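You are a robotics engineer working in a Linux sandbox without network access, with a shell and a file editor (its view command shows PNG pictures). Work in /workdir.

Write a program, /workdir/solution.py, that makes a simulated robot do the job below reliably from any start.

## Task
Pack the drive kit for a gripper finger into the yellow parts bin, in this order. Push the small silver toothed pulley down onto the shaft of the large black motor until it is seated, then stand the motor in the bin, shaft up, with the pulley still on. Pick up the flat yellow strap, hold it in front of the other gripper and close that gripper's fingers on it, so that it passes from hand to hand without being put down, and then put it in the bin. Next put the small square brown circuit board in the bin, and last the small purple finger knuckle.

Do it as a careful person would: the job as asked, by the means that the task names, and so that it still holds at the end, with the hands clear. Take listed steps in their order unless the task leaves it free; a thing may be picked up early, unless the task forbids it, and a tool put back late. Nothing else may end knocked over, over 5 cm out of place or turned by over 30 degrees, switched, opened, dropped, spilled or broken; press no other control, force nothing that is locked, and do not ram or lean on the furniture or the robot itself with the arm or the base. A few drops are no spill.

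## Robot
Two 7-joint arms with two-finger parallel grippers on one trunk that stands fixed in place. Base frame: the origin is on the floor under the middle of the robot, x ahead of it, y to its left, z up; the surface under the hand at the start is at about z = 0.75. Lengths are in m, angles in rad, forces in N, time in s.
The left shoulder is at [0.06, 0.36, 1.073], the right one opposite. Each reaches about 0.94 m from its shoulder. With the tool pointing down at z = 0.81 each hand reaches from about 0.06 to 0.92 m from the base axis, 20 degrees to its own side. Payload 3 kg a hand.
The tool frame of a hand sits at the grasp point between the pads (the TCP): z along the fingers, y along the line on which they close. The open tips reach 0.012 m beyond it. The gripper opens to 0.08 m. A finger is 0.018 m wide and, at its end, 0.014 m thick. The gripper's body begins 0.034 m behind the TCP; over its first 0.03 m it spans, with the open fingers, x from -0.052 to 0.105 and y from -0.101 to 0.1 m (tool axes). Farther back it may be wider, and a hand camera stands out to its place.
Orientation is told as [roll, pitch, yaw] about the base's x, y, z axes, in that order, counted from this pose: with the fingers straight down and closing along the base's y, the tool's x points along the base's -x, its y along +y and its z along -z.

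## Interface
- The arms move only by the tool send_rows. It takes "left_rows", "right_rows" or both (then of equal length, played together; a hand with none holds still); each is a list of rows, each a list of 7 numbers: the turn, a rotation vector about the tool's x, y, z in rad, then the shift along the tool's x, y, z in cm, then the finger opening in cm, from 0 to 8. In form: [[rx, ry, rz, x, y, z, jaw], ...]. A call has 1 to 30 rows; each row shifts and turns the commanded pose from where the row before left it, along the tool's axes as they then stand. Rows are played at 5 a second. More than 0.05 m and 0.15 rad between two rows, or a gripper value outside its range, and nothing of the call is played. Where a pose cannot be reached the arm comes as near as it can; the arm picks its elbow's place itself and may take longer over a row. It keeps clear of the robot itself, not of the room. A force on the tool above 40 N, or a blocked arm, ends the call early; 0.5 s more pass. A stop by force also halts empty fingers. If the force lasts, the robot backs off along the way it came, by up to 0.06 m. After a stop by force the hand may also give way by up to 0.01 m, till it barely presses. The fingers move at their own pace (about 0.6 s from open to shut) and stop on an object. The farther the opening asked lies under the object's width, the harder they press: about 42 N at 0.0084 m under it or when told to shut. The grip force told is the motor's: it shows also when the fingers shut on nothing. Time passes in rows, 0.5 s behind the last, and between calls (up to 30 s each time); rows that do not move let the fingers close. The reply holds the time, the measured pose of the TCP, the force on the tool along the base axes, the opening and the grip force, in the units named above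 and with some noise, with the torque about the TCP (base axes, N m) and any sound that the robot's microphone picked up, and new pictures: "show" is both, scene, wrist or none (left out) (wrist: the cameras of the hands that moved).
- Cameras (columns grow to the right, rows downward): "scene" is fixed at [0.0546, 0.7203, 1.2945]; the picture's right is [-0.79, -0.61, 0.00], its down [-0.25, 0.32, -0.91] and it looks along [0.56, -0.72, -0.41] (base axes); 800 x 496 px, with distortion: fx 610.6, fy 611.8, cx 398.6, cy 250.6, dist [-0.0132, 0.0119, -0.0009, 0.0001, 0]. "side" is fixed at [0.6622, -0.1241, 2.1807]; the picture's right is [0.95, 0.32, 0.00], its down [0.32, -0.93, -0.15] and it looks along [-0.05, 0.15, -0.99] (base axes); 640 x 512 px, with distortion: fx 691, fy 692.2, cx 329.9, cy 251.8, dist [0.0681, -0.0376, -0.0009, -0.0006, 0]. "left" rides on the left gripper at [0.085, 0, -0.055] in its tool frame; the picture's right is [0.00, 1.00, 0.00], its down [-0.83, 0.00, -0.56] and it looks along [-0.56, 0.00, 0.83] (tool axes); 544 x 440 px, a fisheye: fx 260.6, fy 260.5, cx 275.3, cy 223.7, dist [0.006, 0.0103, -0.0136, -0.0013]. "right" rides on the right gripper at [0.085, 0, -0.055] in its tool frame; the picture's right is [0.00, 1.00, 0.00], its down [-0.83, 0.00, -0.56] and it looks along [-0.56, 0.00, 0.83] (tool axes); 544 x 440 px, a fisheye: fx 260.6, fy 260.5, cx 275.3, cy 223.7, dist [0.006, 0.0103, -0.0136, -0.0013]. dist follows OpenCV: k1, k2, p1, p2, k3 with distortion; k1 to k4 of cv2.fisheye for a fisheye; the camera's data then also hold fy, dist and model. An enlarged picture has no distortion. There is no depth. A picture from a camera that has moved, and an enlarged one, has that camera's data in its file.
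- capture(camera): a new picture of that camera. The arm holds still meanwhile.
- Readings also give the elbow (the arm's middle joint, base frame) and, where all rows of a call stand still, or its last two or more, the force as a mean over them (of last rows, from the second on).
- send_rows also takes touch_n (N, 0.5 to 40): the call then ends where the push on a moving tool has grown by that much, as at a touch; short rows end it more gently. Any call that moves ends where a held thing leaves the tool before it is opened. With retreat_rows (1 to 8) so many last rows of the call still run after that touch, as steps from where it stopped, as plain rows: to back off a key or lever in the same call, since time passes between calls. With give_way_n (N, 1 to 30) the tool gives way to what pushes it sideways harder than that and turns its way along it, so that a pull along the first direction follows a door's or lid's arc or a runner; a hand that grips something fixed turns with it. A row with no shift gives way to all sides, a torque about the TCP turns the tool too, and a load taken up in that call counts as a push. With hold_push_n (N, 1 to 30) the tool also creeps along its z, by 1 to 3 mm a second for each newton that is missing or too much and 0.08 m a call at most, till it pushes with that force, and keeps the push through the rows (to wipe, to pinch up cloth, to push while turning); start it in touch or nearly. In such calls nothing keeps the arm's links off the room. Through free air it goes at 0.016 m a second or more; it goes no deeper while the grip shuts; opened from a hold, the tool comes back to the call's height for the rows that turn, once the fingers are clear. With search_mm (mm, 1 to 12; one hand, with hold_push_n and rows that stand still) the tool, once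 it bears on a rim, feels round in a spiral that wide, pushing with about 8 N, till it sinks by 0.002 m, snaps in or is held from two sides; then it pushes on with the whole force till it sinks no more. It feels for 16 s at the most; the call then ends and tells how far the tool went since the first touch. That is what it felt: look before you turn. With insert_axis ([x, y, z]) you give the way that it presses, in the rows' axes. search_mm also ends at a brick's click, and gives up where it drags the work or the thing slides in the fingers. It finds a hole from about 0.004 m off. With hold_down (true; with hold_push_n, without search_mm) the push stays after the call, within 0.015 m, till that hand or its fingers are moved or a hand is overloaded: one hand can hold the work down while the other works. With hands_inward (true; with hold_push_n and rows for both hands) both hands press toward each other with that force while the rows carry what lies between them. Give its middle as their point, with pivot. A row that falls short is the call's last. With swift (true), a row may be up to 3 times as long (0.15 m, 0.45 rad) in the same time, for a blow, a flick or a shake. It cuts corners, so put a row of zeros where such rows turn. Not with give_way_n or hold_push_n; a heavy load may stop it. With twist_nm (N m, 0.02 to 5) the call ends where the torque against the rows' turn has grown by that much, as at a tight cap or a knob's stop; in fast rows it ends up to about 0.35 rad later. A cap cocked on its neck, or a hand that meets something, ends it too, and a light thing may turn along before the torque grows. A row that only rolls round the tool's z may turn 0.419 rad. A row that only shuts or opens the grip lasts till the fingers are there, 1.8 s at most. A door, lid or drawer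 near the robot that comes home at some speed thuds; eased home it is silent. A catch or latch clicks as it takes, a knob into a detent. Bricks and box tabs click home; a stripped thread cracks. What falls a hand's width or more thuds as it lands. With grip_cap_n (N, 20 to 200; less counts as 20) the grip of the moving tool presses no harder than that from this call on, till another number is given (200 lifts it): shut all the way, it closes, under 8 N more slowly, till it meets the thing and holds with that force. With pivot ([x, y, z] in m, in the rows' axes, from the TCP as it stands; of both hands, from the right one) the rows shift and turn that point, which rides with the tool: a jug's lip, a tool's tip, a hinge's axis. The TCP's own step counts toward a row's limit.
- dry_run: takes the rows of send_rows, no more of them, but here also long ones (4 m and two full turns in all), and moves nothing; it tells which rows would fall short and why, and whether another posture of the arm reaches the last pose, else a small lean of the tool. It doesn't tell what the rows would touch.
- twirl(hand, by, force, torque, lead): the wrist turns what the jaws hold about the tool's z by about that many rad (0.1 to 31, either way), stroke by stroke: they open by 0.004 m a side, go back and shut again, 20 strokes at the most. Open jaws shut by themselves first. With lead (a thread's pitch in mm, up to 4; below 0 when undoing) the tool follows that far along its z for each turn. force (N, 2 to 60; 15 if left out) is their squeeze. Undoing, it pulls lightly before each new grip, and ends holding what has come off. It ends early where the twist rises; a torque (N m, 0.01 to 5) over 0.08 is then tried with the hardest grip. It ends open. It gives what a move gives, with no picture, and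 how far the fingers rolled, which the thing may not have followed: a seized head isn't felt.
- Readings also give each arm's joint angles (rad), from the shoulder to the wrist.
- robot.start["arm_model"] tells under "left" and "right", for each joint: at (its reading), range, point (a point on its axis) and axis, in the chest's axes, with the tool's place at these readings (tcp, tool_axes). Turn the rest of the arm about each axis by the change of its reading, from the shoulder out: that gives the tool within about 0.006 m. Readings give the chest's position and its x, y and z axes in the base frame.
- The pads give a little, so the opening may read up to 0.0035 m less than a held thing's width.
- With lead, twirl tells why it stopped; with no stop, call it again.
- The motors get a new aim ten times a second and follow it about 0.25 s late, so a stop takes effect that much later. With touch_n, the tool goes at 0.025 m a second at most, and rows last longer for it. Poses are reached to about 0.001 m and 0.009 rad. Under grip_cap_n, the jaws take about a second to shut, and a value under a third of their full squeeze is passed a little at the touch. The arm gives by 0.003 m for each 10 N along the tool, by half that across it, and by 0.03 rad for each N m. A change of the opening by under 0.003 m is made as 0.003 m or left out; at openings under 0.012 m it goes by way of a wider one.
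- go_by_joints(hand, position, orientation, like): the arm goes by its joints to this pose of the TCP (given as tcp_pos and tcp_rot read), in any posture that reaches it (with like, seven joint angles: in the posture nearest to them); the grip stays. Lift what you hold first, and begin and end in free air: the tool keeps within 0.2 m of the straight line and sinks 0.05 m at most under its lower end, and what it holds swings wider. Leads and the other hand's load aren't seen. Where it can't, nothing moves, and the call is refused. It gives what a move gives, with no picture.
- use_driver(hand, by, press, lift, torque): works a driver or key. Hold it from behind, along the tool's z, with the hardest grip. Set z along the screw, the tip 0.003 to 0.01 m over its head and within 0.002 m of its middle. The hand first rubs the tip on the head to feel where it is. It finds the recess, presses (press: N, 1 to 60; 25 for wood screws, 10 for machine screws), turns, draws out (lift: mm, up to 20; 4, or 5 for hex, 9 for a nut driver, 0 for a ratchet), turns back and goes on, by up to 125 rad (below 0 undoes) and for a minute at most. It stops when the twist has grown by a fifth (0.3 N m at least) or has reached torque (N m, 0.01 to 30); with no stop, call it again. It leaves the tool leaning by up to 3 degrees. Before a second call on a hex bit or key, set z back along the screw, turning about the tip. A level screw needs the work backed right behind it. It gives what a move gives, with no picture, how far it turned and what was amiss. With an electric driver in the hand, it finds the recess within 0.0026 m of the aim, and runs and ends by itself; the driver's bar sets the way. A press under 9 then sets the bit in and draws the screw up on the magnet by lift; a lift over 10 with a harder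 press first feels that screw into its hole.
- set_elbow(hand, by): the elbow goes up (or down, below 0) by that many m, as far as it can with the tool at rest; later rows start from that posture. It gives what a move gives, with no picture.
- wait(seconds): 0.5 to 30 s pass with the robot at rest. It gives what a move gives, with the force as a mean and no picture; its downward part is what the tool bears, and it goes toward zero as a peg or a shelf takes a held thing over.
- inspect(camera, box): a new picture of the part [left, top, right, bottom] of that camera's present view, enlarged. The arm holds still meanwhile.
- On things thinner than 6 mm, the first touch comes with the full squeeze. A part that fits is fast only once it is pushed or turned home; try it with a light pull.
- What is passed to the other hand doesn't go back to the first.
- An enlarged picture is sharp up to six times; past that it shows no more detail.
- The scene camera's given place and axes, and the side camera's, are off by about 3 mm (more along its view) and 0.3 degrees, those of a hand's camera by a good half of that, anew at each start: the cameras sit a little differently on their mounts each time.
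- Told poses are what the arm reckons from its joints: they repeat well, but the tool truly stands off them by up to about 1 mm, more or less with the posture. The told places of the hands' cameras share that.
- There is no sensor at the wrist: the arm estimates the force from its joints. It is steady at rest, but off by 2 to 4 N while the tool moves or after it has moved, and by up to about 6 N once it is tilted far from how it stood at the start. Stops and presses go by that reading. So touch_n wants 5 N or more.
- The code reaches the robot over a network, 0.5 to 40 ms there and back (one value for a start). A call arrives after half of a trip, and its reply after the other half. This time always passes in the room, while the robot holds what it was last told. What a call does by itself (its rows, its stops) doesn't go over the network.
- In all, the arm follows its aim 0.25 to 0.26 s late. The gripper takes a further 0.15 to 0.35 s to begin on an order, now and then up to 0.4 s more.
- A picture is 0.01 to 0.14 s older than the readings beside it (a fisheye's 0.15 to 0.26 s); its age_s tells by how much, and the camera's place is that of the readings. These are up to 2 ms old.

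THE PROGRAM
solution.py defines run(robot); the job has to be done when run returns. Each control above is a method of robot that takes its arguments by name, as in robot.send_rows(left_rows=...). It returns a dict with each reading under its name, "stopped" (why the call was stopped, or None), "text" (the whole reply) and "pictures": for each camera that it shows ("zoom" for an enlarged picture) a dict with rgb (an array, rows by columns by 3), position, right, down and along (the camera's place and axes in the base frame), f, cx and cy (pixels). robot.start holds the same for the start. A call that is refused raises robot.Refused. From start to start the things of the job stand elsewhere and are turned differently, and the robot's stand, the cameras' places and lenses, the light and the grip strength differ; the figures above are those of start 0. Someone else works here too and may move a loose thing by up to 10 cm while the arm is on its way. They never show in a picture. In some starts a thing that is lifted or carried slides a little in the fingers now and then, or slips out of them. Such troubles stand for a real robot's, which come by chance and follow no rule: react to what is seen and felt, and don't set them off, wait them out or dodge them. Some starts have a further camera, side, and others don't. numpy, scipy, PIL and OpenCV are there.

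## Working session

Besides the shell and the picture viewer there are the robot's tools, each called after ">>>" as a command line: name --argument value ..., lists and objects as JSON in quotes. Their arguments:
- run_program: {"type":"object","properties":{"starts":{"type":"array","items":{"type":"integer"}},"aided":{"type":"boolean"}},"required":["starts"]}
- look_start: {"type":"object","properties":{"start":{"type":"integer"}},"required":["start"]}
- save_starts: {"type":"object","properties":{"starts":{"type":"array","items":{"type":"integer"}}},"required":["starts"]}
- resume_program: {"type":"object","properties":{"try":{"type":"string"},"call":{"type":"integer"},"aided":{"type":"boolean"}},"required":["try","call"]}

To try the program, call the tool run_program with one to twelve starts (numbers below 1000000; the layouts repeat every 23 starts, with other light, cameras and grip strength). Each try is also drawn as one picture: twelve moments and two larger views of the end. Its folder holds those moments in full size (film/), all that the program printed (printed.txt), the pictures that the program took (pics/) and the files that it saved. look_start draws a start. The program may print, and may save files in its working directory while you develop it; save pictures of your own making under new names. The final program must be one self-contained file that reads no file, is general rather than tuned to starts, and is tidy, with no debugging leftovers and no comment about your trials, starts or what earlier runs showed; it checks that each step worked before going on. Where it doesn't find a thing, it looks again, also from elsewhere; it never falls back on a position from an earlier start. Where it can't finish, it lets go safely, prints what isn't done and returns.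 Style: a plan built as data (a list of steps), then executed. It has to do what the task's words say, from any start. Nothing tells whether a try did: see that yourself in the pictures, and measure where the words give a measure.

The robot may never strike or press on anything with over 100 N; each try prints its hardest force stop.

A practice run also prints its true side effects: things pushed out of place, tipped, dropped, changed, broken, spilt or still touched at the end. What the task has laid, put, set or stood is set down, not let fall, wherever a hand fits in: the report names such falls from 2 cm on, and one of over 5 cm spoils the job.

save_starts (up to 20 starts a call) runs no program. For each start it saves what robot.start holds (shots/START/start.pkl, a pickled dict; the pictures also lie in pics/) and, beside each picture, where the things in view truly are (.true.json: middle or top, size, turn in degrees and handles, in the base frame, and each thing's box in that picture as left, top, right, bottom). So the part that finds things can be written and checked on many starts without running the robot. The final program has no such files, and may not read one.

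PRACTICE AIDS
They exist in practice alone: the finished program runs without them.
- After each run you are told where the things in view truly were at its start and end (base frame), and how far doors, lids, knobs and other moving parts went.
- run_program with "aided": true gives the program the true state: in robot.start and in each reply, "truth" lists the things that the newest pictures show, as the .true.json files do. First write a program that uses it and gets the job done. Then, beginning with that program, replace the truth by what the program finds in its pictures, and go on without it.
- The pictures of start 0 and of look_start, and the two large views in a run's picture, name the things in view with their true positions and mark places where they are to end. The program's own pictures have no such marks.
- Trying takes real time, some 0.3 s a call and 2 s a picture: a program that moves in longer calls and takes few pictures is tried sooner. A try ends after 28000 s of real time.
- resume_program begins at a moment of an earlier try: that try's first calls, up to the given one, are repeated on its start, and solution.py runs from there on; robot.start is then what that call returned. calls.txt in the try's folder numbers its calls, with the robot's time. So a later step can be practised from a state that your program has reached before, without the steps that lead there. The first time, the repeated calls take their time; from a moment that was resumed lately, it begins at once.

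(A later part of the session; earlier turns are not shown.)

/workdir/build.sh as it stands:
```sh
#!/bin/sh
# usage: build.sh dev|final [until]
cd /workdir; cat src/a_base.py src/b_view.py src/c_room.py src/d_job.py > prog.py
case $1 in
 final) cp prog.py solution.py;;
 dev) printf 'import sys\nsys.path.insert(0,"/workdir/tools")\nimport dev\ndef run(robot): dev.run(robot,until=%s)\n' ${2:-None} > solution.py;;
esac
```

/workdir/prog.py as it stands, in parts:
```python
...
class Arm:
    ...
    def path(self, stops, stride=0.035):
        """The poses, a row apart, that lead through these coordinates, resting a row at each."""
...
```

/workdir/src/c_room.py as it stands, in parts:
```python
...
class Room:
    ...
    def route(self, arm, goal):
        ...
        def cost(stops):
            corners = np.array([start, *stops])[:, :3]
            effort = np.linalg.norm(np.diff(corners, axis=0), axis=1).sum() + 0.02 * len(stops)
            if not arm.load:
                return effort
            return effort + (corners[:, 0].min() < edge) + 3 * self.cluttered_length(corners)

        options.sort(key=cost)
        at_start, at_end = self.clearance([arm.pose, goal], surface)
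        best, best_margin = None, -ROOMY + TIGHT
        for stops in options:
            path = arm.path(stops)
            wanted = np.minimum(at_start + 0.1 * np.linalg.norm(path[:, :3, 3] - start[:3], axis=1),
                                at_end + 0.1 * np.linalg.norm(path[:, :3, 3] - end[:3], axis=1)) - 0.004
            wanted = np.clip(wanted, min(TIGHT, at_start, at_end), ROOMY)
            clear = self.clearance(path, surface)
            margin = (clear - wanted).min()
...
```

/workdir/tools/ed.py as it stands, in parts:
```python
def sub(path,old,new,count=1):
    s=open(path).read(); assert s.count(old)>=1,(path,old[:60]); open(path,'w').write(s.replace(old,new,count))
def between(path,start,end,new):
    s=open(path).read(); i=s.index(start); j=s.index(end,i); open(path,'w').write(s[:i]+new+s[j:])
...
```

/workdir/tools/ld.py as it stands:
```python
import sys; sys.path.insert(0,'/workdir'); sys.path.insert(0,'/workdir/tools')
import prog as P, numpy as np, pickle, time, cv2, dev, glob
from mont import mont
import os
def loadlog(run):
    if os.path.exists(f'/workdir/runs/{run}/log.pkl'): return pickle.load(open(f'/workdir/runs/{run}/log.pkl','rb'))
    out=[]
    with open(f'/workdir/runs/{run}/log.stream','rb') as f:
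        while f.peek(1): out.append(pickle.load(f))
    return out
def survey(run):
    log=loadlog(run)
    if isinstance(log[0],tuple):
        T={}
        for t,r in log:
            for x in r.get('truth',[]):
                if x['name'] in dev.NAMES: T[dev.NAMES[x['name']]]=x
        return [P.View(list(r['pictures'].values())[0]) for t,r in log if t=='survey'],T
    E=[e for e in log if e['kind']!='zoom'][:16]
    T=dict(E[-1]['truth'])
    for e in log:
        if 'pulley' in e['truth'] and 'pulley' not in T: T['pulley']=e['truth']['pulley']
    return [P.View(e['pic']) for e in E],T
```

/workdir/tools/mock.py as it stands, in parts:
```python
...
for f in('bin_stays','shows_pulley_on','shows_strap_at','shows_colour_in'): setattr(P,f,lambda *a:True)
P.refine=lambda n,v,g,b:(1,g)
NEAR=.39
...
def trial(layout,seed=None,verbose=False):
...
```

```bash
cd /workdir && cat src/d_job.py
```

```text
# ---------------------------------------------------------------- the job

class Job:
    """The robot, what is known of the bench, and the steps of the plan."""

    def __init__(self, robot):
        self.robot = robot
        self.arms = [Arm(name, robot.start) for name in ("left", "right")]
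        self.room = Room()
        self.surveys = 0
        self.loose = set(SIZE) - {"lying pulley"}  # what is to be sought on the bench
        self.fallen = set()
        self.receiver = {}
        self.snapped = False

    def other(self, arm):
        return self.arms[arm is self.arms[0]]

    def holder(self, name):
        return next((arm for arm in self.arms if arm.load and arm.load[0] == name), None)

    # ------------------------------------------------------------ moving

    def note(self, reply):
        for arm in self.arms:
            arm.note(reply)
        self.snapped |= "snap" in str(reply.get("heard"))
        return reply

    def play(self, paths, **options):
        """Send the arms along paths {arm: poses}. Gives why they were stopped, if so; raises if a load is lost."""
        count = max(len(path) for path in paths.values())
        rows = {}
        for arm, path in paths.items():
            poses = np.array([arm.pose, *path, *[path[-1]] * (count - len(path))])
            steps = inverse(poses[:-1]) @ poses[1:]
            rows[f"{arm.name}_rows"] = np.column_stack([Rotation.from_matrix(steps[:, :3, :3]).as_rotvec(),
                                                        100 * steps[:, :3, 3], [100 * arm.jaw] * count]).tolist()
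        for first in range(0, count, 30):
            part = {key: whole[first:first + 30] for key, whole in rows.items()}
            stopped = self.note(self.robot.send_rows(**part, **options))["stopped"]
            if stopped:
                break
        if stopped and "left the tool" in stopped:
            self.note(self.robot.wait(seconds=1))
        for arm in self.arms:
            if arm.load and arm.width < 0.003:
                (name, held), arm.load = arm.load, None
                self.room.things[name] = standing(arm.pose @ held)
                self.fallen.add(name)
                raise Trouble(f"the {name} slipped out of the {arm.name} hand")
        return stopped

    def move(self, arm, *goals, stride=0.02, **options):
        """Go straight through these poses. Tells whether the hand got there without a stop."""
        return not self.play({arm: arm.path([arm.coordinates(goal) for goal in goals], stride)}, **options)

    def travel(self, arm, goal, alone=True):
        """Go to a pose by a clear way, once the other arm is out of the way."""
        if alone:
            self.park(self.other(arm))
        if not alike(arm.pose, goal, 0.003, 0.02):
            stopped = self.play({arm: self.room.route(arm, goal)})
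            if not alike(arm.pose, goal, 0.015, 0.1):
                raise Trouble(f"the {arm.name} hand did not get where it should: {stopped}")

    def park(self, arm):
        x, y, z = np.add(HOLD, (self.room.near_edge, 0, 0)) if arm.load else PARK
        goal = tool(x, arm.side * y, z)
        if not alike(arm.pose, goal, 0.03, 0.2):
            self.travel(arm, goal, alone=False)
            easy = arm.postures([goal])[0][0]
            if abs(arm.joints - easy).max() > 0.5:
                self.note(self.robot.go_by_joints(hand=arm.name, position=goal[:3, 3].tolist(),
                                                  orientation=[0, 0, 0], like=easy.tolist()))

    def park_both(self):
        for arm in self.arms:
            self.park(arm)

    def lower(self, arm, goal, creep=0.012):
        """Come straight down to a pose, slowly at the end, ready to stop at a touch. Gives the height still missing."""
        self.move(arm, raised(goal, max(arm.pose[2, 3] - goal[2, 3], creep)))
        if self.move(arm, raised(goal, creep), stride=0.005, touch_n=10):
            self.move(arm, goal, stride=0.002, touch_n=7)
        return arm.pose[2, 3] - goal[2, 3]

    def rise(self, arm, height):
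        if not self.move(arm, raised(arm.pose, height)):
            raise Trouble(f"the {arm.name} hand was stopped on its way up")

    def set_jaw(self, arm, opening, **options):
        arm.jaw = opening
        self.play({arm: [arm.pose]}, **options)

    def let_go(self, arm, opening):
        arm.load = None
        self.set_jaw(arm, opening)

    def shut_on(self, arm, grip):
        """Close the fingers and tell whether they have stopped on something of the right width."""
        self.set_jaw(arm, 0.0, grip_cap_n=20 if grip.rocked else 200)
        if abs(arm.width + 0.001 - grip.width) > 0.004:
            self.set_jaw(arm, grip.opening)
            return False
        arm.load = grip.load
        return True

    def rock(self, arm):
        """Lean the hand and press lightly, so that the table turns a flat thing deeper into the fingers."""
        leaning = arm.pose @ ROCKING
        if self.move(arm, raised(arm.pose, 0.003), raised(leaning, 0.003)):
            self.move(arm, raised(leaning, -0.002), stride=0.0006, touch_n=9)
        self.set_jaw(arm, 0.0, grip_cap_n=200)

    # ------------------------------------------------------------ looking

    def view(self, arm):
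        self.note(self.robot.wait(seconds=0.5))
        return View(self.robot.capture(camera=arm.name)["pictures"][arm.name], arm.tint, arm.pose[:3, :3] @ arm.mount)

    def enlarge(self, arm, whole, name, pose):
        """An enlarged picture of where the whole picture shows a thing at this pose."""
        pixels = whole.project(carry(pose, SURFACE[name]))
        middle = (pixels.min(0) + pixels.max(0)) / 2
        half = min(max(0.6 * np.ptp(pixels, axis=0).max() + 14, 45), whole.size.min() / 2 - 1)
        middle = np.clip(middle, half, whole.size - half)
        reply = self.robot.inspect(camera=arm.name, box=[int(edge) for edge in (*middle - half, *middle + half)])
        return View(reply["pictures"]["zoom"], whole.tint, arm.pose[:3, :3] @ arm.mount)

    def survey(self):
        """Look the bench over from above with both hands: find the things and map the obstacles."""
        if self.surveys:
            self.park_both()
        views = {arm: [] for arm in self.arms}
        self.play({arm: arm.path([arm.coordinates(raised(arm.pose, max(0, SURVEY[0][2] - arm.pose[2, 3])))])
                   for arm in self.arms})
        for x, y, z, *turn in np.add(SURVEY, self.surveys % 2 * np.array(ELSEWHERE)):
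            yaw, pitch = np.radians(turn)
            self.play({arm: arm.path([arm.coordinates(tool(x, arm.side * y, z, -arm.side * yaw, pitch))])
                       for arm in self.arms})
            for arm in self.arms:
                views[arm].append((self.view(arm), arm.pose))
        if not self.surveys:
            for arm in self.arms:
                arm.tint = np.median([view.tint for view, _ in views[arm]], 0)
                arm.mount = np.median([mount_error(view, pose) for view, pose in views[arm]], 0)
                for view, pose in views[arm]:
                    view.position += pose[:3, :3] @ arm.mount
        self.surveys += 1
        views = [view for arm in self.arms for view, _ in views[arm]]
        for name in SIZE:
            if name in self.loose and not self.holder(name):
                self.room.place(name, find(name, views))
        self.room.map_obstacles(views)

    def locate(self, name):
        """Make sure that a thing's place is known, searching the bench again if it is not."""
        if name not in self.room.things:
            self.survey()
        if name not in self.room.things:
            raise Trouble(f"the {name} is nowhere to be seen")

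    def look(self, arm, name):
        """Measure a thing anew from close by, as it may have been moved. Gives the close view of it."""
        whole = self.view(arm)
        expected = self.room.things.pop(name)
        candidates = spot(name, [whole], expected[:2, 3] - 0.15, expected[:2, 3] + 0.15, expected[2, 3])
        candidates.sort(key=lambda candidate: -candidate[0] - 0.3 * alike(candidate[1], expected, 0.01, np.inf))
        for _, guess in candidates[:3]:
            _, guess = refine(name, [whole], guess, (0.003,))
            close = self.enlarge(arm, whole, name, guess)
            fits = {kind: measure(kind, close, guess) for kind in (PULLEYS if name in PULLEYS else [name])}
            kind = max(fits, key=lambda kind: fits[kind][0])
            if fits[kind][0] > 0.42:
                self.room.things[kind] = fits[kind][1]
                if kind != name:
                    self.loose ^= {name, kind}
                    raise Trouble("the pulley has been turned over")
                return close
        raise Trouble(f"the {name} is not where it was")

    def look_at_load(self, arm):
        """Measure how the hand holds its load, which may have slid in the fingers. Gives the close view of it."""
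        name, held = arm.load
        close = self.enlarge(arm, self.view(arm), name, arm.pose @ held)
        fit, held = refine_held(close, arm.pose, arm.load)
        if fit > 0.68:
            arm.load = name, held
        return close

    def confirm(self, name, seen):
        """Count a thing as put away. If it was not seen in its place, first seek it on the bench."""
        self.loose.add(name)
        if not seen:
            expected = self.room.things.get(name)
            self.survey()
            if name not in self.room.things:
                self.room.place(name, expected)
                print(f"the {name} has left the bench, but could not be seen in its place")
            elif not self.room.in_bin(name):
                raise Trouble(f"the {name} is still on the bench")
        self.loose.remove(name)

    # ------------------------------------------------------------ taking and putting

    def reach_for(self, choices, arms, onward=None):
        """Bring a hand over a thing that it has just measured. Gives the arm and the best of these grips.

        Where no hand can both take the thing and go on well with it, it is first shifted to a better spot.
        """
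        name = choices[0].name
        self.locate(name)
        looked, shifts, costs = None, 0, remembered(onward)
        for _ in range(7):
            cost, arm, grip = best_grasp(self.room, arms, self.room.things[name], choices, costs)
            if onward and shifts < 2 and (arm is None or cost > DETOUR and not looked and not shifts):
                if self.make_reachable(name, arms, costs, cost - DETOUR):
                    looked, shifts, costs = None, shifts + 1, remembered(onward)
                    continue
            if arm is None:
                break
            hover = raised(self.room.things[name] @ grip.pose, HOVER)
            if looked is arm and alike(arm.pose, hover, 0.025, 0.3):
                return arm, grip
            self.travel(arm, hover)
            self.look(arm, name)
            looked = arm
        raise Trouble(f"found no way to get at the {name}")

    def make_reachable(self, name, arms, onward, limit):
        """Shift a thing to a spot where it costs less than the limit. Tells whether anything was shifted.

        A thing that cannot be gripped where it lies is dragged out. For the pulley, the motor can make way.
        """
        place = self.room.things[name]
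        helpers = arms if name in self.receiver else self.arms
        touches = presses(name, SIZE[name][2], (0, 15, -15, 28, -28, -35), 0.3 * min(SIZE[name][:2]))
        by_motor = name in PULLEYS and alike(place, self.room.things["motor"], 0.1, np.inf)
        spots = []
        if best_grasp(self.room, helpers, place, grips(name), None)[1]:
            spots = [(cost, spot) for cost, spot in handy_spots(self.room, arms, name, onward) if cost < limit]
        elif name != "motor" and not by_motor and best_grasp(self.room, helpers, place, touches, None)[1]:
            self.drag(*self.reach_for(touches, helpers))
            return True
        if not spots and name in PULLEYS and limit == np.inf:
            name, spots = "motor", free_spots(self.room, "motor")
        if spots:
            self.set_down(self.take(name, helpers), spots)
        return bool(spots)

    def drag(self, arm, touch):
        """Press the shut fingertips lightly on a thing and slide it into the open."""
        place = self.room.things[touch.name]
        shift = frame(*way_out(self.room, touch.name, place @ touch.pose))
        self.set_jaw(arm, 0.0)
        self.lower(arm, place @ touch.pose)
        self.move(arm, shift @ arm.pose, stride=0.003, hold_push_n=6, insert_axis=(-arm.pose[2, :3]).tolist())
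        self.room.things[touch.name] = shift @ place
        self.rise(arm, HOVER)

    def take(self, name, arms, onward=None, regrips=2):
        """Pick a thing off the table with one of these arms, and give that arm.

        onward(arm, grip) tells the cost of the next move. Without it the thing is only to be shifted:
        it stays low, and any grip will do.
        """
        arm, grip = self.reach_for(grips(name), arms, onward)
        place = self.room.things[name]
        self.set_jaw(arm, grip.opening)
        missing = self.lower(arm, place @ grip.pose)
        if missing > 0.003:
            self.room.bumps += [carry(arm.pose, (0, side * (grip.opening / 2 + 0.007), FINGERTIP)) for side in (-1, 1)]
        if missing > 0.003 or not self.shut_on(arm, grip):
            self.rise(arm, HOVER - missing)
            raise Trouble(f"the fingers missed the {name}")
        del self.room.things[name]
        if grip.rocked:
            self.rock(arm)
        self.rise(arm, LOW)
        if name in EDGES:
            self.look_at_load(arm)
        if onward and regrips and grip.firm and grip_depth(arm.load) < SHALLOW:
            self.set_down(arm, [(0, place)])
            return self.take(name, arms, onward, regrips - 1)
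        return arm

    def set_down(self, arm, spots):
        """Put what the hand holds on the table, at the best of these spots (cost, frame)."""
        name, held = arm.load
        opening = min(OPEN, arm.width + 0.016)
        cost, spot = table_place(self.room, arm, arm.load, opening, spots)
        if not np.isfinite(cost):
            raise Trouble(f"found no place to put the {name} down")
        self.travel(arm, raised(spot @ inverse(held), LOW))
        self.lower(arm, raised(spot @ inverse(held), -0.001))
        self.let_go(arm, opening)
        self.room.things[name] = standing(spot)
        self.rise(arm, HOVER)

    def take_stock(self, put_down):
        """After a trouble: put down what is held, if told to, and with empty hands survey the bench anew."""
        for arm in self.arms:
            if arm.load and put_down:
                self.set_down(arm, free_spots(self.room, arm.load[0]))
        if not any(arm.load for arm in self.arms):
            self.survey()

    # ------------------------------------------------------------ the pulley

    def lay_down(self, arm):
        """Lean the pulley in the hand so far that it settles on its side when it is let go."""
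        leaning = tool(z=0.034, pitch=np.radians(62)) @ arm.load[1]
        self.set_down(arm, [(cost, spot @ leaning) for cost, spot in free_spots(self.room, "lying pulley")])

    def stand_up(self, name):
        """Raise a lying pulley's toothed end so far that it settles on its hub when it is let go."""
        def spots():
            return [(cost, spot @ TIPPED) for cost, spot in free_spots(self.room, name)]

        def onward(arm, grip):
            return table_place(self.room, arm, grip.load, grip.opening, spots())[0]

        self.set_down(self.holder(name) or self.take(name, self.arms, onward), spots())
        self.room.things["pulley"] = self.room.things.pop(name)
        self.loose ^= set(PULLEYS)

    def line_up(self, arm):
        """Hold the pulley over the shaft and measure both. Gives the tool pose with the pulley seated."""
        looked = False
        for _ in range(5):
            cost, goal = shaft_place(self.room, arm, arm.load)
            if not np.isfinite(cost):
                raise Trouble("the hand with the pulley cannot get over the motor")
            if looked and alike(arm.pose, raised(goal, 0.045), 0.015, 0.15):
                return goal
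            self.travel(arm, raised(goal, 0.045))
            self.look(arm, "motor")
            if shows_upside_down(self.look_at_load(arm), arm.pose @ arm.load[1]):
                self.lay_down(arm)
                raise Trouble("the pulley was upside down")
            looked = True
        raise Trouble("the motor does not stay in its place")

    def push_down(self, arm, force, **options):
        self.play({arm: [arm.pose] * 10}, hold_push_n=force, insert_axis=(-arm.pose[2, :3]).tolist(), **options)

    def thread(self, arm, goal, search):
        """Lower the pulley over the shaft, feeling for it that many mm around if need be. Tells whether it went on."""
        def on_shaft():
            return arm.pose[2, 3] - goal[2, 3] < (SHAFT_TOP - SEAT) / 2

        self.lower(arm, goal, creep=0.02)
        if not on_shaft():
            self.push_down(arm, 12, search_mm=search)
        return on_shaft()

    def slide_pulley_on(self):
        """Put the pulley on the motor's shaft and see that it stays there."""
        self.locate("motor")
        if "lying pulley" in self.loose:
            self.stand_up("lying pulley")
        if "pulley" not in self.loose:
            return
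        arm = self.holder("pulley") or self.take("pulley", self.arms, lambda arm, grip: shaft_place(self.room, arm, grip.load)[0])
        for search in (2, 3):
            if self.thread(arm, self.line_up(arm), search):
                break
            self.rise(arm, 0.035)
        else:
            raise Trouble("the pulley did not find the shaft")
        self.let_go(arm, 0.034)
        self.loose.remove("pulley")
        self.rise(arm, HOVER)
        self.confirm("pulley", shows_pulley_on(self.look(arm, "motor"), self.room.things["motor"]))

    def press_pulley(self):
        """Press on the pulley with the shut fingertips, harder and harder, until it is heard to snap home."""
        if self.snapped:
            return
        arm, press = self.reach_for(presses("motor", SEAT + SIZE["pulley"][2], (0, 12, -12)), self.arms)
        self.set_jaw(arm, 0.0)
        if self.lower(arm, self.room.things["motor"] @ press.pose) < 0.005:
            self.push_down(arm, 30)
            for stride in (0.001, 0.003, 0.006):
                if not self.snapped:
                    self.move(arm, raised(arm.pose, -0.02), stride=stride)
        self.rise(arm, HOVER)
        self.set_jaw(arm, OPEN)
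        if not self.snapped:
            raise Trouble("the pulley did not snap home")

    # ------------------------------------------------------------ from hand to hand

    def hand_over(self, name):
        """One hand holds the thing up before the other, which takes it by its free end."""
        if name in self.receiver:
            return
        self.locate("bin")
        takes = [Grip(name, yaw, SIZE[name][1], -0.007, shift=0.036) for yaw in (0, np.pi)]
        onward = {self.other(arm): bin_place(self.room, arm, takes[0].load, takes[0].width)[0] for arm in self.arms}
        giver = self.holder(name)
        if not giver:
            self.locate(name)
            reach = {arm: best_grasp(self.room, [arm], self.room.things[name], grips(name), None)[0] for arm in self.arms}
            giver = min(self.arms, key=lambda arm: onward[arm] + min(reach[arm], 10))
            self.take(name, [giver], lambda arm, grip: 0.0)
        taker = self.other(giver)
        underside = frame(z=SIZE[name][2], roll=np.pi)
        fingers = inverse(giver.load[1])[:3, 3]
        options = []
        for take, spin in itertools.product(takes, np.arange(8) * np.pi / 4):
            held_at = frame(self.room.near_edge) @ frame(*MEETING, pitch=spin, roll=-giver.side * np.pi / 2)
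            poses = {giver: held_at @ inverse(giver.load[1]), taker: held_at @ underside @ take.pose}
            if abs((underside @ take.pose)[0, 3] - fingers[0]) > 0.028:
                strain = sum(arm.postures([pose])[1][0] for arm, pose in poses.items())
                turns = [abs(arm.coordinates(pose)[5] - arm.coordinates(arm.pose)[5]) for arm, pose in poses.items()]
                options.append((strain + 0.1 * turns[0] + 0.3 * turns[1], take, poses[giver]))
        _, take, offer = min(options, key=lambda option: option[0])
        self.travel(giver, offer)

        def accept(short_by=0.0):
            return giver.pose @ giver.load[1] @ underside @ take.pose @ frame(z=-short_by)

        self.set_jaw(taker, take.opening)
        self.travel(taker, accept(0.09), alone=False)
        self.look_at_load(giver)
        arrived = self.move(taker, accept(0.04)) and self.move(taker, accept(), stride=0.005, touch_n=10)
        if not (arrived and self.shut_on(taker, take)):
            self.move(taker, taker.pose @ frame(z=-0.09))
            raise Trouble(f"the {taker.name} hand missed the {name}")
        self.let_go(giver, take.opening)
        self.move(giver, giver.pose @ frame(z=-0.08))
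        self.receiver[name] = taker
        self.park(giver)
        self.park(taker)

    # ------------------------------------------------------------ the bin

    def put_in_bin(self, name):
        arms = [self.receiver[name]] if name in self.receiver else self.arms
        arm = self.holder(name) or self.take(name, arms, lambda arm, grip: bin_place(self.room, arm, grip.load, grip.width)[0])
        _, goal = bin_place(self.room, arm, arm.load, arm.width)
        if goal is None:
            raise Trouble(f"the {arm.name} hand cannot bring the {name} into the bin")
        self.travel(arm, bin_hover(goal))
        if not bin_stays(self.view(arm), self.room.things["bin"]):
            self.survey()
            raise Trouble("the bin was not where it had been")
        press = 0.003 if name == "motor" else 0.0
        missing = self.lower(arm, raised(goal, -press)) - press
        if missing > 0.012:
            self.move(arm, bin_hover(arm.pose))
            raise Trouble(f"the hand met something {100 * missing:.1f} cm above its place in the bin")
        self.room.things[name] = standing(arm.pose @ arm.load[1], TABLE + BIN_FLOOR)
        self.let_go(arm, release_opening(arm.width))
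        self.move(arm, bin_hover(arm.pose))

    def seen_in_bin(self, name):
        """Look into the bin and tell whether a thing is there; the motor has to stand, with its pulley on."""
        (_, lookout), arm = min(((bin_lookout(self.room, arm), arm) for arm in self.arms), key=lambda option: option[0][0])
        self.travel(arm, lookout)
        whole = self.view(arm)
        if name not in ("motor", "strap"):
            return shows_colour_in(whole, self.room.things["bin"], name)
        if name not in self.room.things:
            return False
        expected = standing(self.room.things[name], TABLE + BIN_FLOOR)
        close = self.enlarge(arm, whole, name, expected)
        if name == "strap":
            return shows_strap_at(close, expected)
        fit, pose = refine(name, [close], expected, (0.004, 0.002, 0.0007))
        if fit > 0.4:
            self.room.things[name] = pose
        return fit > 0.4 and shows_pulley_on(close, pose)

    def pack(self, name):
        """Put a thing in the bin and see that it is there."""
        self.locate("bin")
        gone = name in self.fallen and name not in self.room.things and not self.holder(name)
        if not (gone or self.room.in_bin(name)):
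            self.put_in_bin(name)
        seen = self.seen_in_bin(name)
        if gone and not seen:
            raise Trouble(f"the {name} is nowhere to be seen")
        self.confirm(name, seen)


def attempt(job, title, action, *arguments):
    """Do something, and tell whether it went without trouble."""
    try:
        action(*arguments)
    except (Trouble, job.robot.Refused) as trouble:
        print(f"{title}: {trouble}")
        return False
    return True


def run(robot):
    job = Job(robot)
    for number, (title, step, arguments) in enumerate(PLAN):
        for tries in range(1, ATTEMPTS + 1):
            if attempt(job, title, getattr(job, step), *arguments):
                print("done:", title)
                break
            attempt(job, "take stock", job.take_stock, tries % 2 == 0)
        else:
            print("NOT done:", "; ".join(title for title, _, _ in PLAN[number:]))
            break
    attempt(job, "take the hands away", job.park_both)
```

```bash
cd /workdir && cat tools/dev.py tools/pre.py; cat /tmp/a.py; nproc; free -g
```

```text
"""Development harness: logs pictures with truth; optionally replaces perception by truth."""
import sys, pickle, time, importlib, traceback
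import numpy as np
sys.path.insert(0,'/workdir')
NAMES={'large stepper motor':'motor','parts bin':'bin','yellow motor strap':'strap','brown prototype board':'board','small purple finger knuckle':'knuckle','toothed pulley':'pulley','large stepper motor shaft':'shaft'}
class Spy:
    def __init__(s,robot):
        s.r=robot; s.start=robot.start; s.Refused=robot.Refused; s.truth={}; s.log=[]; s.trace=[]; s.tag=''; s.t=0; s.job=None; s.n=0; s.boom={}; s.drop={}; s.travelling=False; s.watch=False; s.absorb(robot.start); s.fresh=set()
    def keep(s,e):
        with open('log.stream','ab') as f: pickle.dump(e,f)
    def inject(s,kw):
        '''practice only: drop a carried thing at a random row of its way'''
        for a in s.job.arms:
            rows=kw.get(a.name+'_rows')
            if not(rows and a.load and a.load[0] in s.drop and s.travelling and len(kw)==1): continue
            n=a.load[0]; s.drop[n]-=len(rows)
            if s.drop[n]>0: continue
            k=max(0,len(rows)+s.drop.pop(n)-1); rows=[list(r) for r in rows[:k+4]]
            while len(rows)<k+4: rows.append([0]*7)
            for r in rows[k:]: r[6]=min(8,a.width*100+1)
            s.r.send_rows(**{a.name+'_rows':rows}); s.r.send_rows(**{a.name+'_rows':[[0,0,-0,0,0,-1,rows[-1][6]]]})
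            rep=s.r.send_rows(**{a.name+'_rows':[[0]*7]}); rep['stopped']='the held thing left the tool (injected)'
            print('DROP',n,np.round(rep[a.name+'_tcp_pos'],3)); return rep
    def absorb(s,rep):
        s.fresh=set()
        for t in rep.get('truth',[]):
            if 'now' in t and 'shaft' not in t['name'] and abs(s.boom.setdefault(t['name'],t['now'])-t['now'])>.05: s.boom[t['name']]=t['now']; print('BOOM',t['name'],t['now'])
            if t['name'] in NAMES:
                n=NAMES[t['name']]; old=s.truth.get(n); s.truth[n]=t; s.fresh.add(n)
                held=s.job and (s.job.holder(n) or (n in('pulley','shaft') and s.job.holder('motor')))
                if old and not held and s.job and n in s.job.room.things and np.linalg.norm(np.subtract(old['centre'],t['centre']))>0.004 and np.linalg.norm(s.job.room.things[n][:2,3]-t['centre'][:2])>0.012:
                    print(f'{n} is at',t['centre'],t.get('yaw'),t.get('tilt'),'was',old['centre'])
    def __getattr__(s,name):
        f=getattr(s.r,name)
        def call(**kw):
            rep=(name=='send_rows' and s.inject(kw)) or f(**kw)
            if s.watch and name=='send_rows' and 'right_rows' in kw: s.absorb(s.r.capture(camera='scene'))
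            s.n+=1; s.t=rep.get('time_s',s.t)
            if rep.get('stopped') and 'as was asked' not in rep['stopped'] and 'bears again' not in rep['stopped'] or rep.get('heard') not in(None,'snap'): print((rep.get('stopped') or '')[:130],rep.get('heard') or '')
            if 'truth' in rep: s.absorb(rep)
            s.trace.append(dict(n=s.n,t=s.t,call=name,rows=len(kw.get('left_rows') or kw.get('right_rows') or []),rep={k:v for k,v in rep.items() if k not in('pictures','truth')},truth={n:s.truth[n] for n in s.fresh},loads={a.name:a.load for a in s.job.arms}))
            if rep.get('pictures'):
                k,p=list(rep['pictures'].items())[0]
                j=s.job
                s.keep(dict(tag=s.tag,n=s.n,cam=kw.get('camera'),kind=k,pic=p,truth={n:s.truth[n] for n in s.truth},fresh=set(s.fresh),t=s.t,
                    arms={a.name:dict(pose=a.pose,load=a.load,width=a.width) for a in j.arms},things=dict(j.room.things),tint={a.name:a.tint for a in j.arms},mount={a.name:a.mount for a in j.arms}))
            return rep
        return call
def true_pose(P,T,n):
    t=T[n]; c=np.array(t['centre']); yaw=np.radians(t.get('yaw',0))
    if n=='motor' : c[:2]-=0.0045*np.array([np.cos(yaw),np.sin(yaw)])
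    if n=='motor' and 'shaft' in T and np.linalg.norm(c[:2]-T['shaft']['centre'][:2])<.003: c[:2]=(c[:2]+T['shaft']['centre'][:2])/2
    z=t['foot_top_z'][0] if 'foot_top_z' in t else .75
    return P.frame(c[0],c[1],z,yaw=yaw)
def run(robot,until=None):
    import prog as P
    spy=Spy(robot); J=P.Job
    init=J.__init__
    def __init__(self,r): init(self,r); spy.job=self
    J.__init__=__init__
    def err(n,pose):
        if n=='lying pulley' and 'pulley' in spy.truth: return f"lying{np.round((pose[:2,3]-spy.truth['pulley']['centre'][:2])*1000,1)} yaw {np.degrees(P.yaw_of(pose)):.0f} tilt {spy.truth['pulley']['tilt']}"
        if n not in spy.truth: return '?'
        t=true_pose(P,spy.truth,n); d=pose[:3,:3].T@(pose-t)[:3,3]*0+(pose-t)[:3,3]*1000; per=360/P.SYMMETRY[n] if n!='bin' else 360
        a=(np.degrees(P.yaw_of(pose)-P.yaw_of(t))+per/2)%per-per/2
        return f'{n}[{d[0]:.1f} {d[1]:.1f} {a:.0f}]'
    for m in ('look','look_at_load','survey','seen_in_bin','put_in_bin','thread','let_go','make_reachable'):
        def wrap(f,m=m):
            def g(self,*a,**k):
                old=spy.tag; spy.tag={'look':lambda:'look '+a[1],'seen_in_bin':lambda:'check '+a[0],'put_in_bin':lambda:'look bin','look_at_load':lambda:'load '+a[0].load[0]}.get(m,lambda:m)()
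                try:
                    n0=spy.n; t0=spy.t; before=a[0].load if m in('look_at_load','let_go') else None
                    if m=='let_go' and before and before[0] not in('pulley',) and self.room.in_bin(before[0]):
                        print('   release',before[0],a[0].name,'centre',round(P.carry(a[0].pose@before[1],(0,0,P.SIZE[before[0]][2]/2))[2]*1000-754-P.SIZE[before[0]][2]*500))
                    r=f(self,*a,**k)
                    if spy.truth and m=='survey': print('   survey',*[err(n,p) for n,p in self.room.things.items()])
                    if m=='survey' and any(n not in self.room.things and not self.holder(n) for n in self.loose): print('survey found only',list(self.room.things))
                    if spy.truth and m=='look': print('      ',a[0].name,err(a[1],self.room.things[a[1]]))
                    if m=='look_at_load':
                        n,h=a[0].load; mid=(0,0,P.SIZE[n][2]/2); c=P.carry(h,mid)*1000; d=P.grip_depth(a[0].load)*1000
                        e=np.round(c-P.carry(P.inverse(a[0].pose),spy.truth[n]['centre'])*1000,1) if n in spy.truth else ''
                        print('      ' if d>3 and h is not before[1] else 'LOAD',n,a[0].name[0],'unclear'*(h is before[1]),np.round(c,1),f'tilt {np.degrees(np.arctan2(h[0,2],-h[2,2])):.0f} depth {d:.1f} moved',np.round(c-P.carry(before[1],mid)*1000,1),'err',e)
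                    if m=='make_reachable': print('SHIFT',a[0],r,round(float(a[3]),1))
                    if m=='thread': print('      ' if r else 'THREAD','thread',r,f'{spy.n-n0} calls {spy.t-t0:.0f}s',np.round((P.inverse(a[1])@a[0].pose)[:3,3]*1000,1))
                    if m=='seen_in_bin' and not r: print('NOT SEEN',a[0])
                    return r
                finally: spy.tag=old
            return g
        setattr(J,m,wrap(getattr(J,m)))
    import os, json
    start=int(os.getcwd().split('start')[-1].split('_')[0]); cfg=json.load(open('/workdir/v/dev.json')); rng=np.random.default_rng(start)
    spy.watch=start in cfg.get('watch',[])
    if start>=cfg.get('drop_from',1e9): spy.drop={n:int(rng.integers(1,k)) for n,k in cfg['drop'].items()}
    tr=J.travel
    def travel(self,*a,**k):
        old=spy.travelling; spy.travelling=True
        try: return tr(self,*a,**k)
        finally: spy.travelling=old
    J.travel=travel
    dr=J.drag
    def drag(self,arm,touch):
        p=self.room.things[touch.name]; dr(self,arm,touch); print('DRAG',touch.name,np.round(p[:2,3],3),'->',np.round(self.room.things[touch.name][:2,3],3),'pitch',round(np.degrees(touch.style[3])),spy.truth.get(touch.name,{}).get('centre'))
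    J.drag=drag
    if str(start) in cfg.get('pre',{}):
        import pre; P.PLAN.insert(cfg['pre'][str(start)][0],('pre','pre',())); J.pre=lambda self:getattr(pre,cfg['pre'][str(start)][1])(P,self,spy,*cfg['pre'][str(start)][2:])
    if until: del P.PLAN[until:]
    import builtins; full=open('full.txt','w',buffering=1)
    def pr(*a,**k):
        t=' '.join(map(str,a)); full.write(f'[{spy.t:.0f}s #{spy.n}] {t}\n')
        if not t.startswith(('done','   ')): builtins.print(f'#{spy.n}',t.strip())
    P.print=pr; globals()['print']=pr
    t0=time.time(); c0=time.process_time()
    try: P.run(spy)
    except Exception: traceback.print_exc(file=sys.stdout)
    finally:
        pickle.dump(spy.trace,open('trace.pkl','wb')); print(f'sim {spy.t:.0f}s real {time.time()-t0:.0f}s cpu {time.process_time()-c0:.0f}s {__import__("resource").getrusage(0).ru_maxrss//1024}MB')
"""practice only: make trouble on purpose before a step"""
import numpy as np, os
def rng(): return np.random.default_rng(int(os.getcwd().split('start')[-1].split('_')[0]))
def topple(P,job,spy,photos=0,at=None):
    r=rng(); arm=job.take('pulley',job.arms)
    spots=[s for c,s in P.free_spots(job.room,'pulley')]
    for _ in range(200):
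        s=spots[r.integers(min(8,len(spots)))] if at is None else P.frame(*(job.room.things['motor'][:2,3]+r.normal(size=2)*0+at),.75)
        g=P.tool(*s[:2,3],.75+.037,r.uniform(0,6.3),np.radians(66))
        if np.isfinite(P.approach_cost(job.room,arm,[g],[P.hand_points(.04)],())[0]): break
    job.travel(arm,P.raised(g,.05)); job.lower(arm,g); p=P.standing(arm.pose@arm.load[1]); job.let_go(arm,.04); job.rise(arm,.1)
    job.travel(arm,P.tool(*p[:2,3],.88,0)); job.view(arm)
    print('TOPPLED',spy.truth['pulley'])
    c=spy.truth['pulley']['centre']; p=P.frame(c[0],c[1],.75); job.room.things['pulley']=p
    for k in range(photos):
        g=P.tool(c[0],c[1],.865,k*2*np.pi/photos+.3,np.radians(-22)*(k%2))
        if np.isfinite(P.approach_cost(job.room,arm,[g],[P.hand_points(.08)],(),.01)[0]):
            spy.tag='lying'; job.travel(arm,g); job.enlarge(arm,job.view(arm),'pulley',p); spy.tag=''
import sys,os; sys.path.insert(0,'/workdir/tools')
import mock; P=mock.P; np=mock.np
r=P.Room.route; cl=P.Room.cluttered_length; tot=np.zeros(5)
def route(s,arm,goal):
    p=r(s,arm,goal)
    if arm.load:
        P.Room.cluttered_length=lambda *a:0; q=r(s,arm,goal); P.Room.cluttered_length=cl
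        L=lambda p:np.linalg.norm(np.diff(p[:,:3,3],axis=0),axis=1).sum()
        if len(p)>2 and len(q)>2: tot[:]+=[1,L(q),L(p),cl(s,q[:,:3,3]),cl(s,p[:,:3,3])]
    return p
P.Room.route=route
for l in map(int,sys.argv[1:]): mock.trial(l)
print(tot[0],'length old/new, cluttered old/new',tot[1:]/tot[0])
2
               total        used        free      shared  buff/cache   available
Mem:               3           0           3           0           0           3
Swap:              0           0           0
```

```bash
cd /workdir && sed -i "s/^P.refine=lambda n,v,g,b:(1,g)/P.refine=lambda n,v,g,b:(1,g); P.shows_upside_down=lambda *a:False/" tools/mock.py && ./build.sh dev && (OMP_NUM_THREADS=1 timeout 560 python /tmp/a.py 0 1 2 3 4 5 6 7 8 9 10 11 > /tmp/m1.txt 2>&1 & OMP_NUM_THREADS=1 timeout 560 python /tmp/a.py 12 13 14 15 16 17 18 19 20 21 22 > /tmp/m2.txt 2>&1; wait); cut -c1-260 /tmp/m1.txt /tmp/m2.txt | tail -40
```

```text
0  265s cpu 79s reset right [motor clear 30 pitch 16] mo l (-33,-12) f-3; reset left st l (9,-65) f17; [board clear 5 pitch 0 weak] RELAY board inf [0.54 0. ] reset right bo l (37,-62) f20; stay knuckle 2.7 [knuckle clear 19 pitch -12] kn l (29,-64) f23;
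1  251s cpu 75s mo l (-24,-12) f-3; st l (9,-65) f17; [board clear 49 pitch 0 weak] RELAY board 8.6 [0.54 0. ] bo l (33,-57) f22; [knuckle clear 18 pitch 12] kn l (28,-64) f22;
2  241s cpu 48s stay pulley 2.7 [pulley clear 6 pitch 12] mo r (24,-12) f-3; reset right reset left st l (-9,-61) f18; bo l (-31,-57) f23; kn l (-31,-64) f24;
3  337s cpu 93s [motor clear 23 pitch -15] RELAY motor inf [ 0.54 -0.12] mo l (-24,-12) f-3; reset left st l (12,-61) f18; [board clear 28 pitch 0 weak] RELAY board 8.6 [ 0.54 -0.12] bo l (33,-57) f22; reset left [knuckle clear 11 pitch 24] RELAY knuckle 4.1 [
4  277s cpu 60s mo l (-24,-12) f-3; reset left reset right st l (9,-65) f17; reset left RELAY board 4.4 [ 0.49 -0.06] reset right bo l (33,-57) f22; kn l (28,-64) f24; reset left
5  296s cpu 83s [pulley clear 6 pitch 0] [motor clear 8 pitch 16] mo l (-33,-12) f-3; reset left [strap clear 27 pitch 0 weak] RELAY strap 6.2 [ 0.54 -0.06] reset right st l (9,-65) f17; [board clear 28 pitch 0 weak] RELAY board 7.2 [ 0.54 -0.06] bo l (37,-62)
6  280s cpu 63s [motor clear 62 pitch 16] mo l (-33,-12) f-3; reset left st l (5,-60) f24; [board clear 12 pitch 0 weak] RELAY board 7.5 [ 0.54 -0.06] bo r (24,-53) f25; kn l (31,-64) f24; reset left
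7  246s cpu 37s mo l (-24,-12) f-3; reset left st l (9,-65) f17; bo l (33,-57) f22; kn l (33,-57) f22;
12  227s cpu 40s mo l (-24,-12) f-3; st l (9,-65) f17; bo l (37,-62) f20; [knuckle clear 14 pitch -12] kn l (35,-64) f23;
13  278s cpu 94s mo l (24,-12) f-3; reset right st l (-9,-65) f17; reset left RELAY board 8.5 [ 0.49 -0.06] bo l (-33,-57) f22; kn l (-34,-57) f22; reset left
14  299s cpu 73s [motor clear 20 pitch -15] RELAY motor inf [ 0.72 -0.06] [motor clear 41 pitch 8] mo l (-33,-12) f-3; reset left st l (9,-65) f17; bo l (37,-62) f20; stay knuckle 3.5 reset left [knuckle clear 16 pitch -12]put the knuckle in the bin: the right
15  260s cpu 52s RELAY pulley inf [ 0.63 -0.15] [pulley clear 11 pitch -12] mo r (-24,-12) f-3; reset left reset right st r (9,-65) f17; bo r (33,-57) f22; kn l (28,-64) f24;
16  234s cpu 41s mo r (-24,-12) f-3; st l (9,-65) f17; bo l (33,-57) f22; kn l (31,-64) f24;
17  270s cpu 50s RELAY pulley inf [ 0.63 -0.05] [pulley clear 13 pitch -12] mo r (-24,-12) f-3; st r (9,-65) f17; bo l (33,-57) f22; kn l (31,-64) f24;
18  302s cpu 75s mo l (-24,-12) f-3; RELAY strap 6.5 [ 0.49 -0.18] reset right st r (9,-65) f17; [board clear 10 pitch 0 weak] RELAY board 7.5 [ 0.49 -0.18] bo r (33,-57) f22; kn l (24,-64) f27; reset left
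19  287s cpu 76s [motor clear 166 pitch 8] mo l (-33,-12) f-3; reset left st l (9,-65) f17; RELAY board 8.3 [ 0.59 -0.12] bo l (37,-62) f20; kn l (40,-67) f19; reset left
20  238s cpu 41s mo l (-24,-12) f-3; st l (9,-65) f17; bo l (37,-62) f20; kn l (31,-60) f24;
```

```bash
cd /workdir && grep '^14' /tmp/m2.txt; (OMP_NUM_THREADS=1 timeout 560 python /tmp/a.py 8 9 10 11 > /tmp/m1.txt 2>&1 & OMP_NUM_THREADS=1 timeout 560 python /tmp/a.py 21 22 14 > /tmp/m2.txt 2>&1; wait); cut -c1-460 /tmp/m1.txt /tmp/m2.txt | tail -40
```

```text
14  299s cpu 73s [motor clear 20 pitch -15] RELAY motor inf [ 0.72 -0.06] [motor clear 41 pitch 8] mo l (-33,-12) f-3; reset left st l (9,-65) f17; bo l (37,-62) f20; stay knuckle 3.5 reset left [knuckle clear 16 pitch -12]put the knuckle in the bin: the right hand cannot bring the knuckle into the bin put the knuckle in the bin: the right hand cannot bring the knuckle into the bin kn l (43,-67) f19;
8  245s cpu 38s [motor clear 27 pitch 16] mo r (15,-16) f-3; reset right reset left st l (-15,-65) f19; stay board 5.0 bo r (-38,-57) f24; kn r (-34,-64) f24; reset right
9  280s cpu 66s mo l (-24,-12) f-3; st l (9,-65) f17; RELAY board inf [ 0.54 -0.12] bo l (37,-62) f20; kn l (33,-57) f22; reset left
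10  256s cpu 68s mo r (-14,-12) f-3; [strap clear 34 pitch 0 weak] RELAY strap 3.7 [ 0.67 -0.18] st l (15,-61) f18; stay board 2.7 bo l (40,-57) f23; stay knuckle 3.0 [knuckle clear 10 pitch -12] kn l (45,-53) f21; reset left
11  254s cpu 49s [motor clear 30 pitch 8] mo l (30,-12) f-3; reset right reset left st l (-6,-65) f17; bo l (-37,-62) f20; [knuckle clear 6 pitch 0] kn l (-43,-67) f19; reset left
30.0 length old/new, cluttered old/new [0.29454915 0.30195461 0.12525562 0.11775285]
21  239s cpu 42s [motor clear 19 pitch 16] mo l (-33,-12) f-3; st l (0,-65) f17; bo l (37,-62) f20; kn l (38,-62) f25; reset left
22  278s cpu 49s reset right mo l (-14,-12) f-3; [strap clear 19 pitch 0 weak] RELAY strap 6.2 [ 0.49 -0.06] reset left st l (15,-61) f18; bo l (40,-57) f23; kn l (42,-53) f22; reset left
14  299s cpu 70s [motor clear 20 pitch -15] RELAY motor inf [ 0.72 -0.06] [motor clear 41 pitch 8] mo l (-33,-12) f-3; reset left st l (9,-65) f17; bo l (37,-62) f20; stay knuckle 3.5 reset left [knuckle clear 16 pitch -12]put the knuckle in the bin: the right hand cannot bring the knuckle into the bin put the knuckle in the bin: the right hand cannot bring the knuckle into the bin kn l (43,-67) f19;
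24.0 length old/new, cluttered old/new [0.2631516  0.27546117 0.10841027 0.09441721]
```

```bash
cd /workdir && cat tools/ed.py && diff v/src_ctx7a/c_room.py src/c_room.py
```

```text
def sub(path,old,new,count=1):
    s=open(path).read(); assert s.count(old)>=1,(path,old[:60]); open(path,'w').write(s.replace(old,new,count))
def between(path,start,end,new):
    s=open(path).read(); i=s.index(start); j=s.index(end,i); open(path,'w').write(s[:i]+new+s[j:])
A,B,C,D=['/workdir/src/'+n for n in('a_base.py','b_view.py','c_room.py','d_job.py')]
93a94,98
>     def cluttered_length(self, corners):
>         """How much of the way through these points leads over things that stand on the bench."""
>         beneath = np.linspace(corners[:-1], corners[1:], 20) * (1, 1, 0) + (0, 0, TABLE + self.CELL / 2)
>         return (self.distance(beneath) < 0.05).mean(0) @ np.linalg.norm(beneath[-1] - beneath[0], axis=1)
> 
95c100
<         """A short path to the goal that keeps clear of everything and, if it can, keeps a load over the bench."""
---
>         """A short path to the goal that keeps clear of everything and, if it can, keeps a load over bare bench."""
109,111c114,123
<         edge = min(start[0], end[0], self.near_edge + 0.05) if arm.load else -np.inf
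<         options.sort(key=lambda stops: np.linalg.norm(np.diff([start, *stops], axis=0)[:, :3], axis=1).sum()
<                      + 0.02 * len(stops) + (min(stop[0] for stop in stops) < edge))
---
>         edge = min(start[0], end[0], self.near_edge + 0.05)
> 
>         def cost(stops):
>             corners = np.array([start, *stops])[:, :3]
>             effort = np.linalg.norm(np.diff(corners, axis=0), axis=1).sum() + 0.02 * len(stops)
>             if not arm.load:
>                 return effort
>             return effort + (corners[:, 0].min() < edge) + 3 * self.cluttered_length(corners)
> 
>         options.sort(key=cost)
152a165
> TIPPED = frame(z=0.0107, pitch=np.radians(68)) @ frame(z=-0.00885)  # a lying pulley, raised till it settles on its hub
166c179
<         self.cost = cost + (1 if name == "motor" else 6) * abs(pitch)
---
>         self.cost = cost + (1 if name in ("motor", "lying pulley") else 6) * abs(pitch)
177a191
>     all_sides = list(zip(quarters, (width, length) * 2))
181a196,198
>     if name == "lying pulley":
>         tipping = Grip(name, 0, width, 0.001, 0.005, np.radians(-22))
>         return [tipping, *[Grip(name, *side, 0.002, pitch=pitch, cost=0.5) for side in all_sides for pitch in pitches]]
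191c208
<         sides = list(zip(quarters, (width, length) * 2))
---
>         sides = all_sides
220a238
>     cost[[carry(pose, GRIPPER)[:, 2].min() < TABLE + TIGHT for pose in poses]] = np.inf
273a292,304
> 
> 
> def table_place(room, arm, load, opening, spots):
>     """The best of these spots (cost, frame) for putting a load down, as (cost, frame)."""
>     name, held = load
>     turns = np.arange(0, 2 * np.pi - 1e-6, 2 * np.pi / min(SYMMETRY[name], 4))
>     spots = [(cost, spot @ frame(yaw=yaw)) for cost, spot in spots for yaw in turns]
>     if not spots:
>         return np.inf, None
>     goals = [spot @ inverse(held) for _, spot in spots]
>     costs = approach_cost(room, arm, goals, [hand_points(opening, load)] * len(goals), (name,))
>     costs += [cost + 0.1 * turn_between(arm.pose, goal) for (cost, _), goal in zip(spots, goals)]
>     return costs.min(), spots[costs.argmin()][1]
```

```bash
cd /workdir && cat > /tmp/e.py <<'EOF'
import sys; sys.path.insert(0,'/workdir/tools')
from ed import *
between(C,'    def cluttered_length','    def route','')
sub(C,'keeps a load over bare bench.','keeps a load over the bench.')
between(C,'        edge = min(start[0]','        at_start, at_end','''        edge = min(start[0], end[0], self.near_edge + 0.05) if arm.load else -np.inf
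        options.sort(key=lambda stops: np.linalg.norm(np.diff([start, *stops], axis=0)[:, :3], axis=1).sum()
                     + 0.02 * len(stops) + (min(stop[0] for stop in stops) < edge))
''')
EOF
python /tmp/e.py && ./build.sh dev && cat > /tmp/b.py <<'EOF'
import sys,os; sys.path.insert(0,'/workdir/tools')
import mock; P=mock.P; np=mock.np
bp=P.bin_place; ac=P.approach_cost
def bin_place(room,arm,load,width):
    n=[0]
    def a(*k): n[0]+=1; return ac(*k)
    P.approach_cost=a; r=bp(room,arm,load,width); P.approach_cost=ac
    if load[0]=='knuckle': print(arm.name,round(width,4),np.round(load[1][:3,3],4),'tried',n[0],'cost',r[0],file=sys.stderr)
    return r
P.bin_place=bin_place
mock.trial(14)
EOF
OMP_NUM_THREADS=1 python /tmp/b.py 2>&1 | cut -c1-400
```

```text
right 0.014 [0.0031 0.     0.0148] tried 1 cost 1.7056405895738274
left 0.014 [0.     0.     0.0135] tried 1 cost 0.7185832097287896
right 0.014 [0.     0.     0.0135] tried 0 cost inf
right 0.013 [0.0031 0.     0.0148] tried 0 cost inf
right 0.013 [0.0031 0.     0.0148] tried 0 cost inf
left 0.014 [0.     0.     0.0135] tried 1 cost 0.7185832097287899
right 0.014 [0.     0.     0.0135] tried 0 cost inf
left 0.013 [0.     0.     0.0135] tried 1 cost 0.7267532210474659
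14  295s cpu 72s [motor clear 20 pitch -15] RELAY motor inf [ 0.72 -0.06] [motor clear 41 pitch 8] mo l (-33,-12) f-3; reset left st l (9,-65) f17; bo l (37,-62) f20; stay knuckle 3.5 reset left [knuckle clear 16 pitch -12]put the knuckle in the bin: the right hand cannot bring the knuckle into the bin put the knuckle in the bin: the right hand cannot bring the knuckle into the bin kn l (43,-67) f
```

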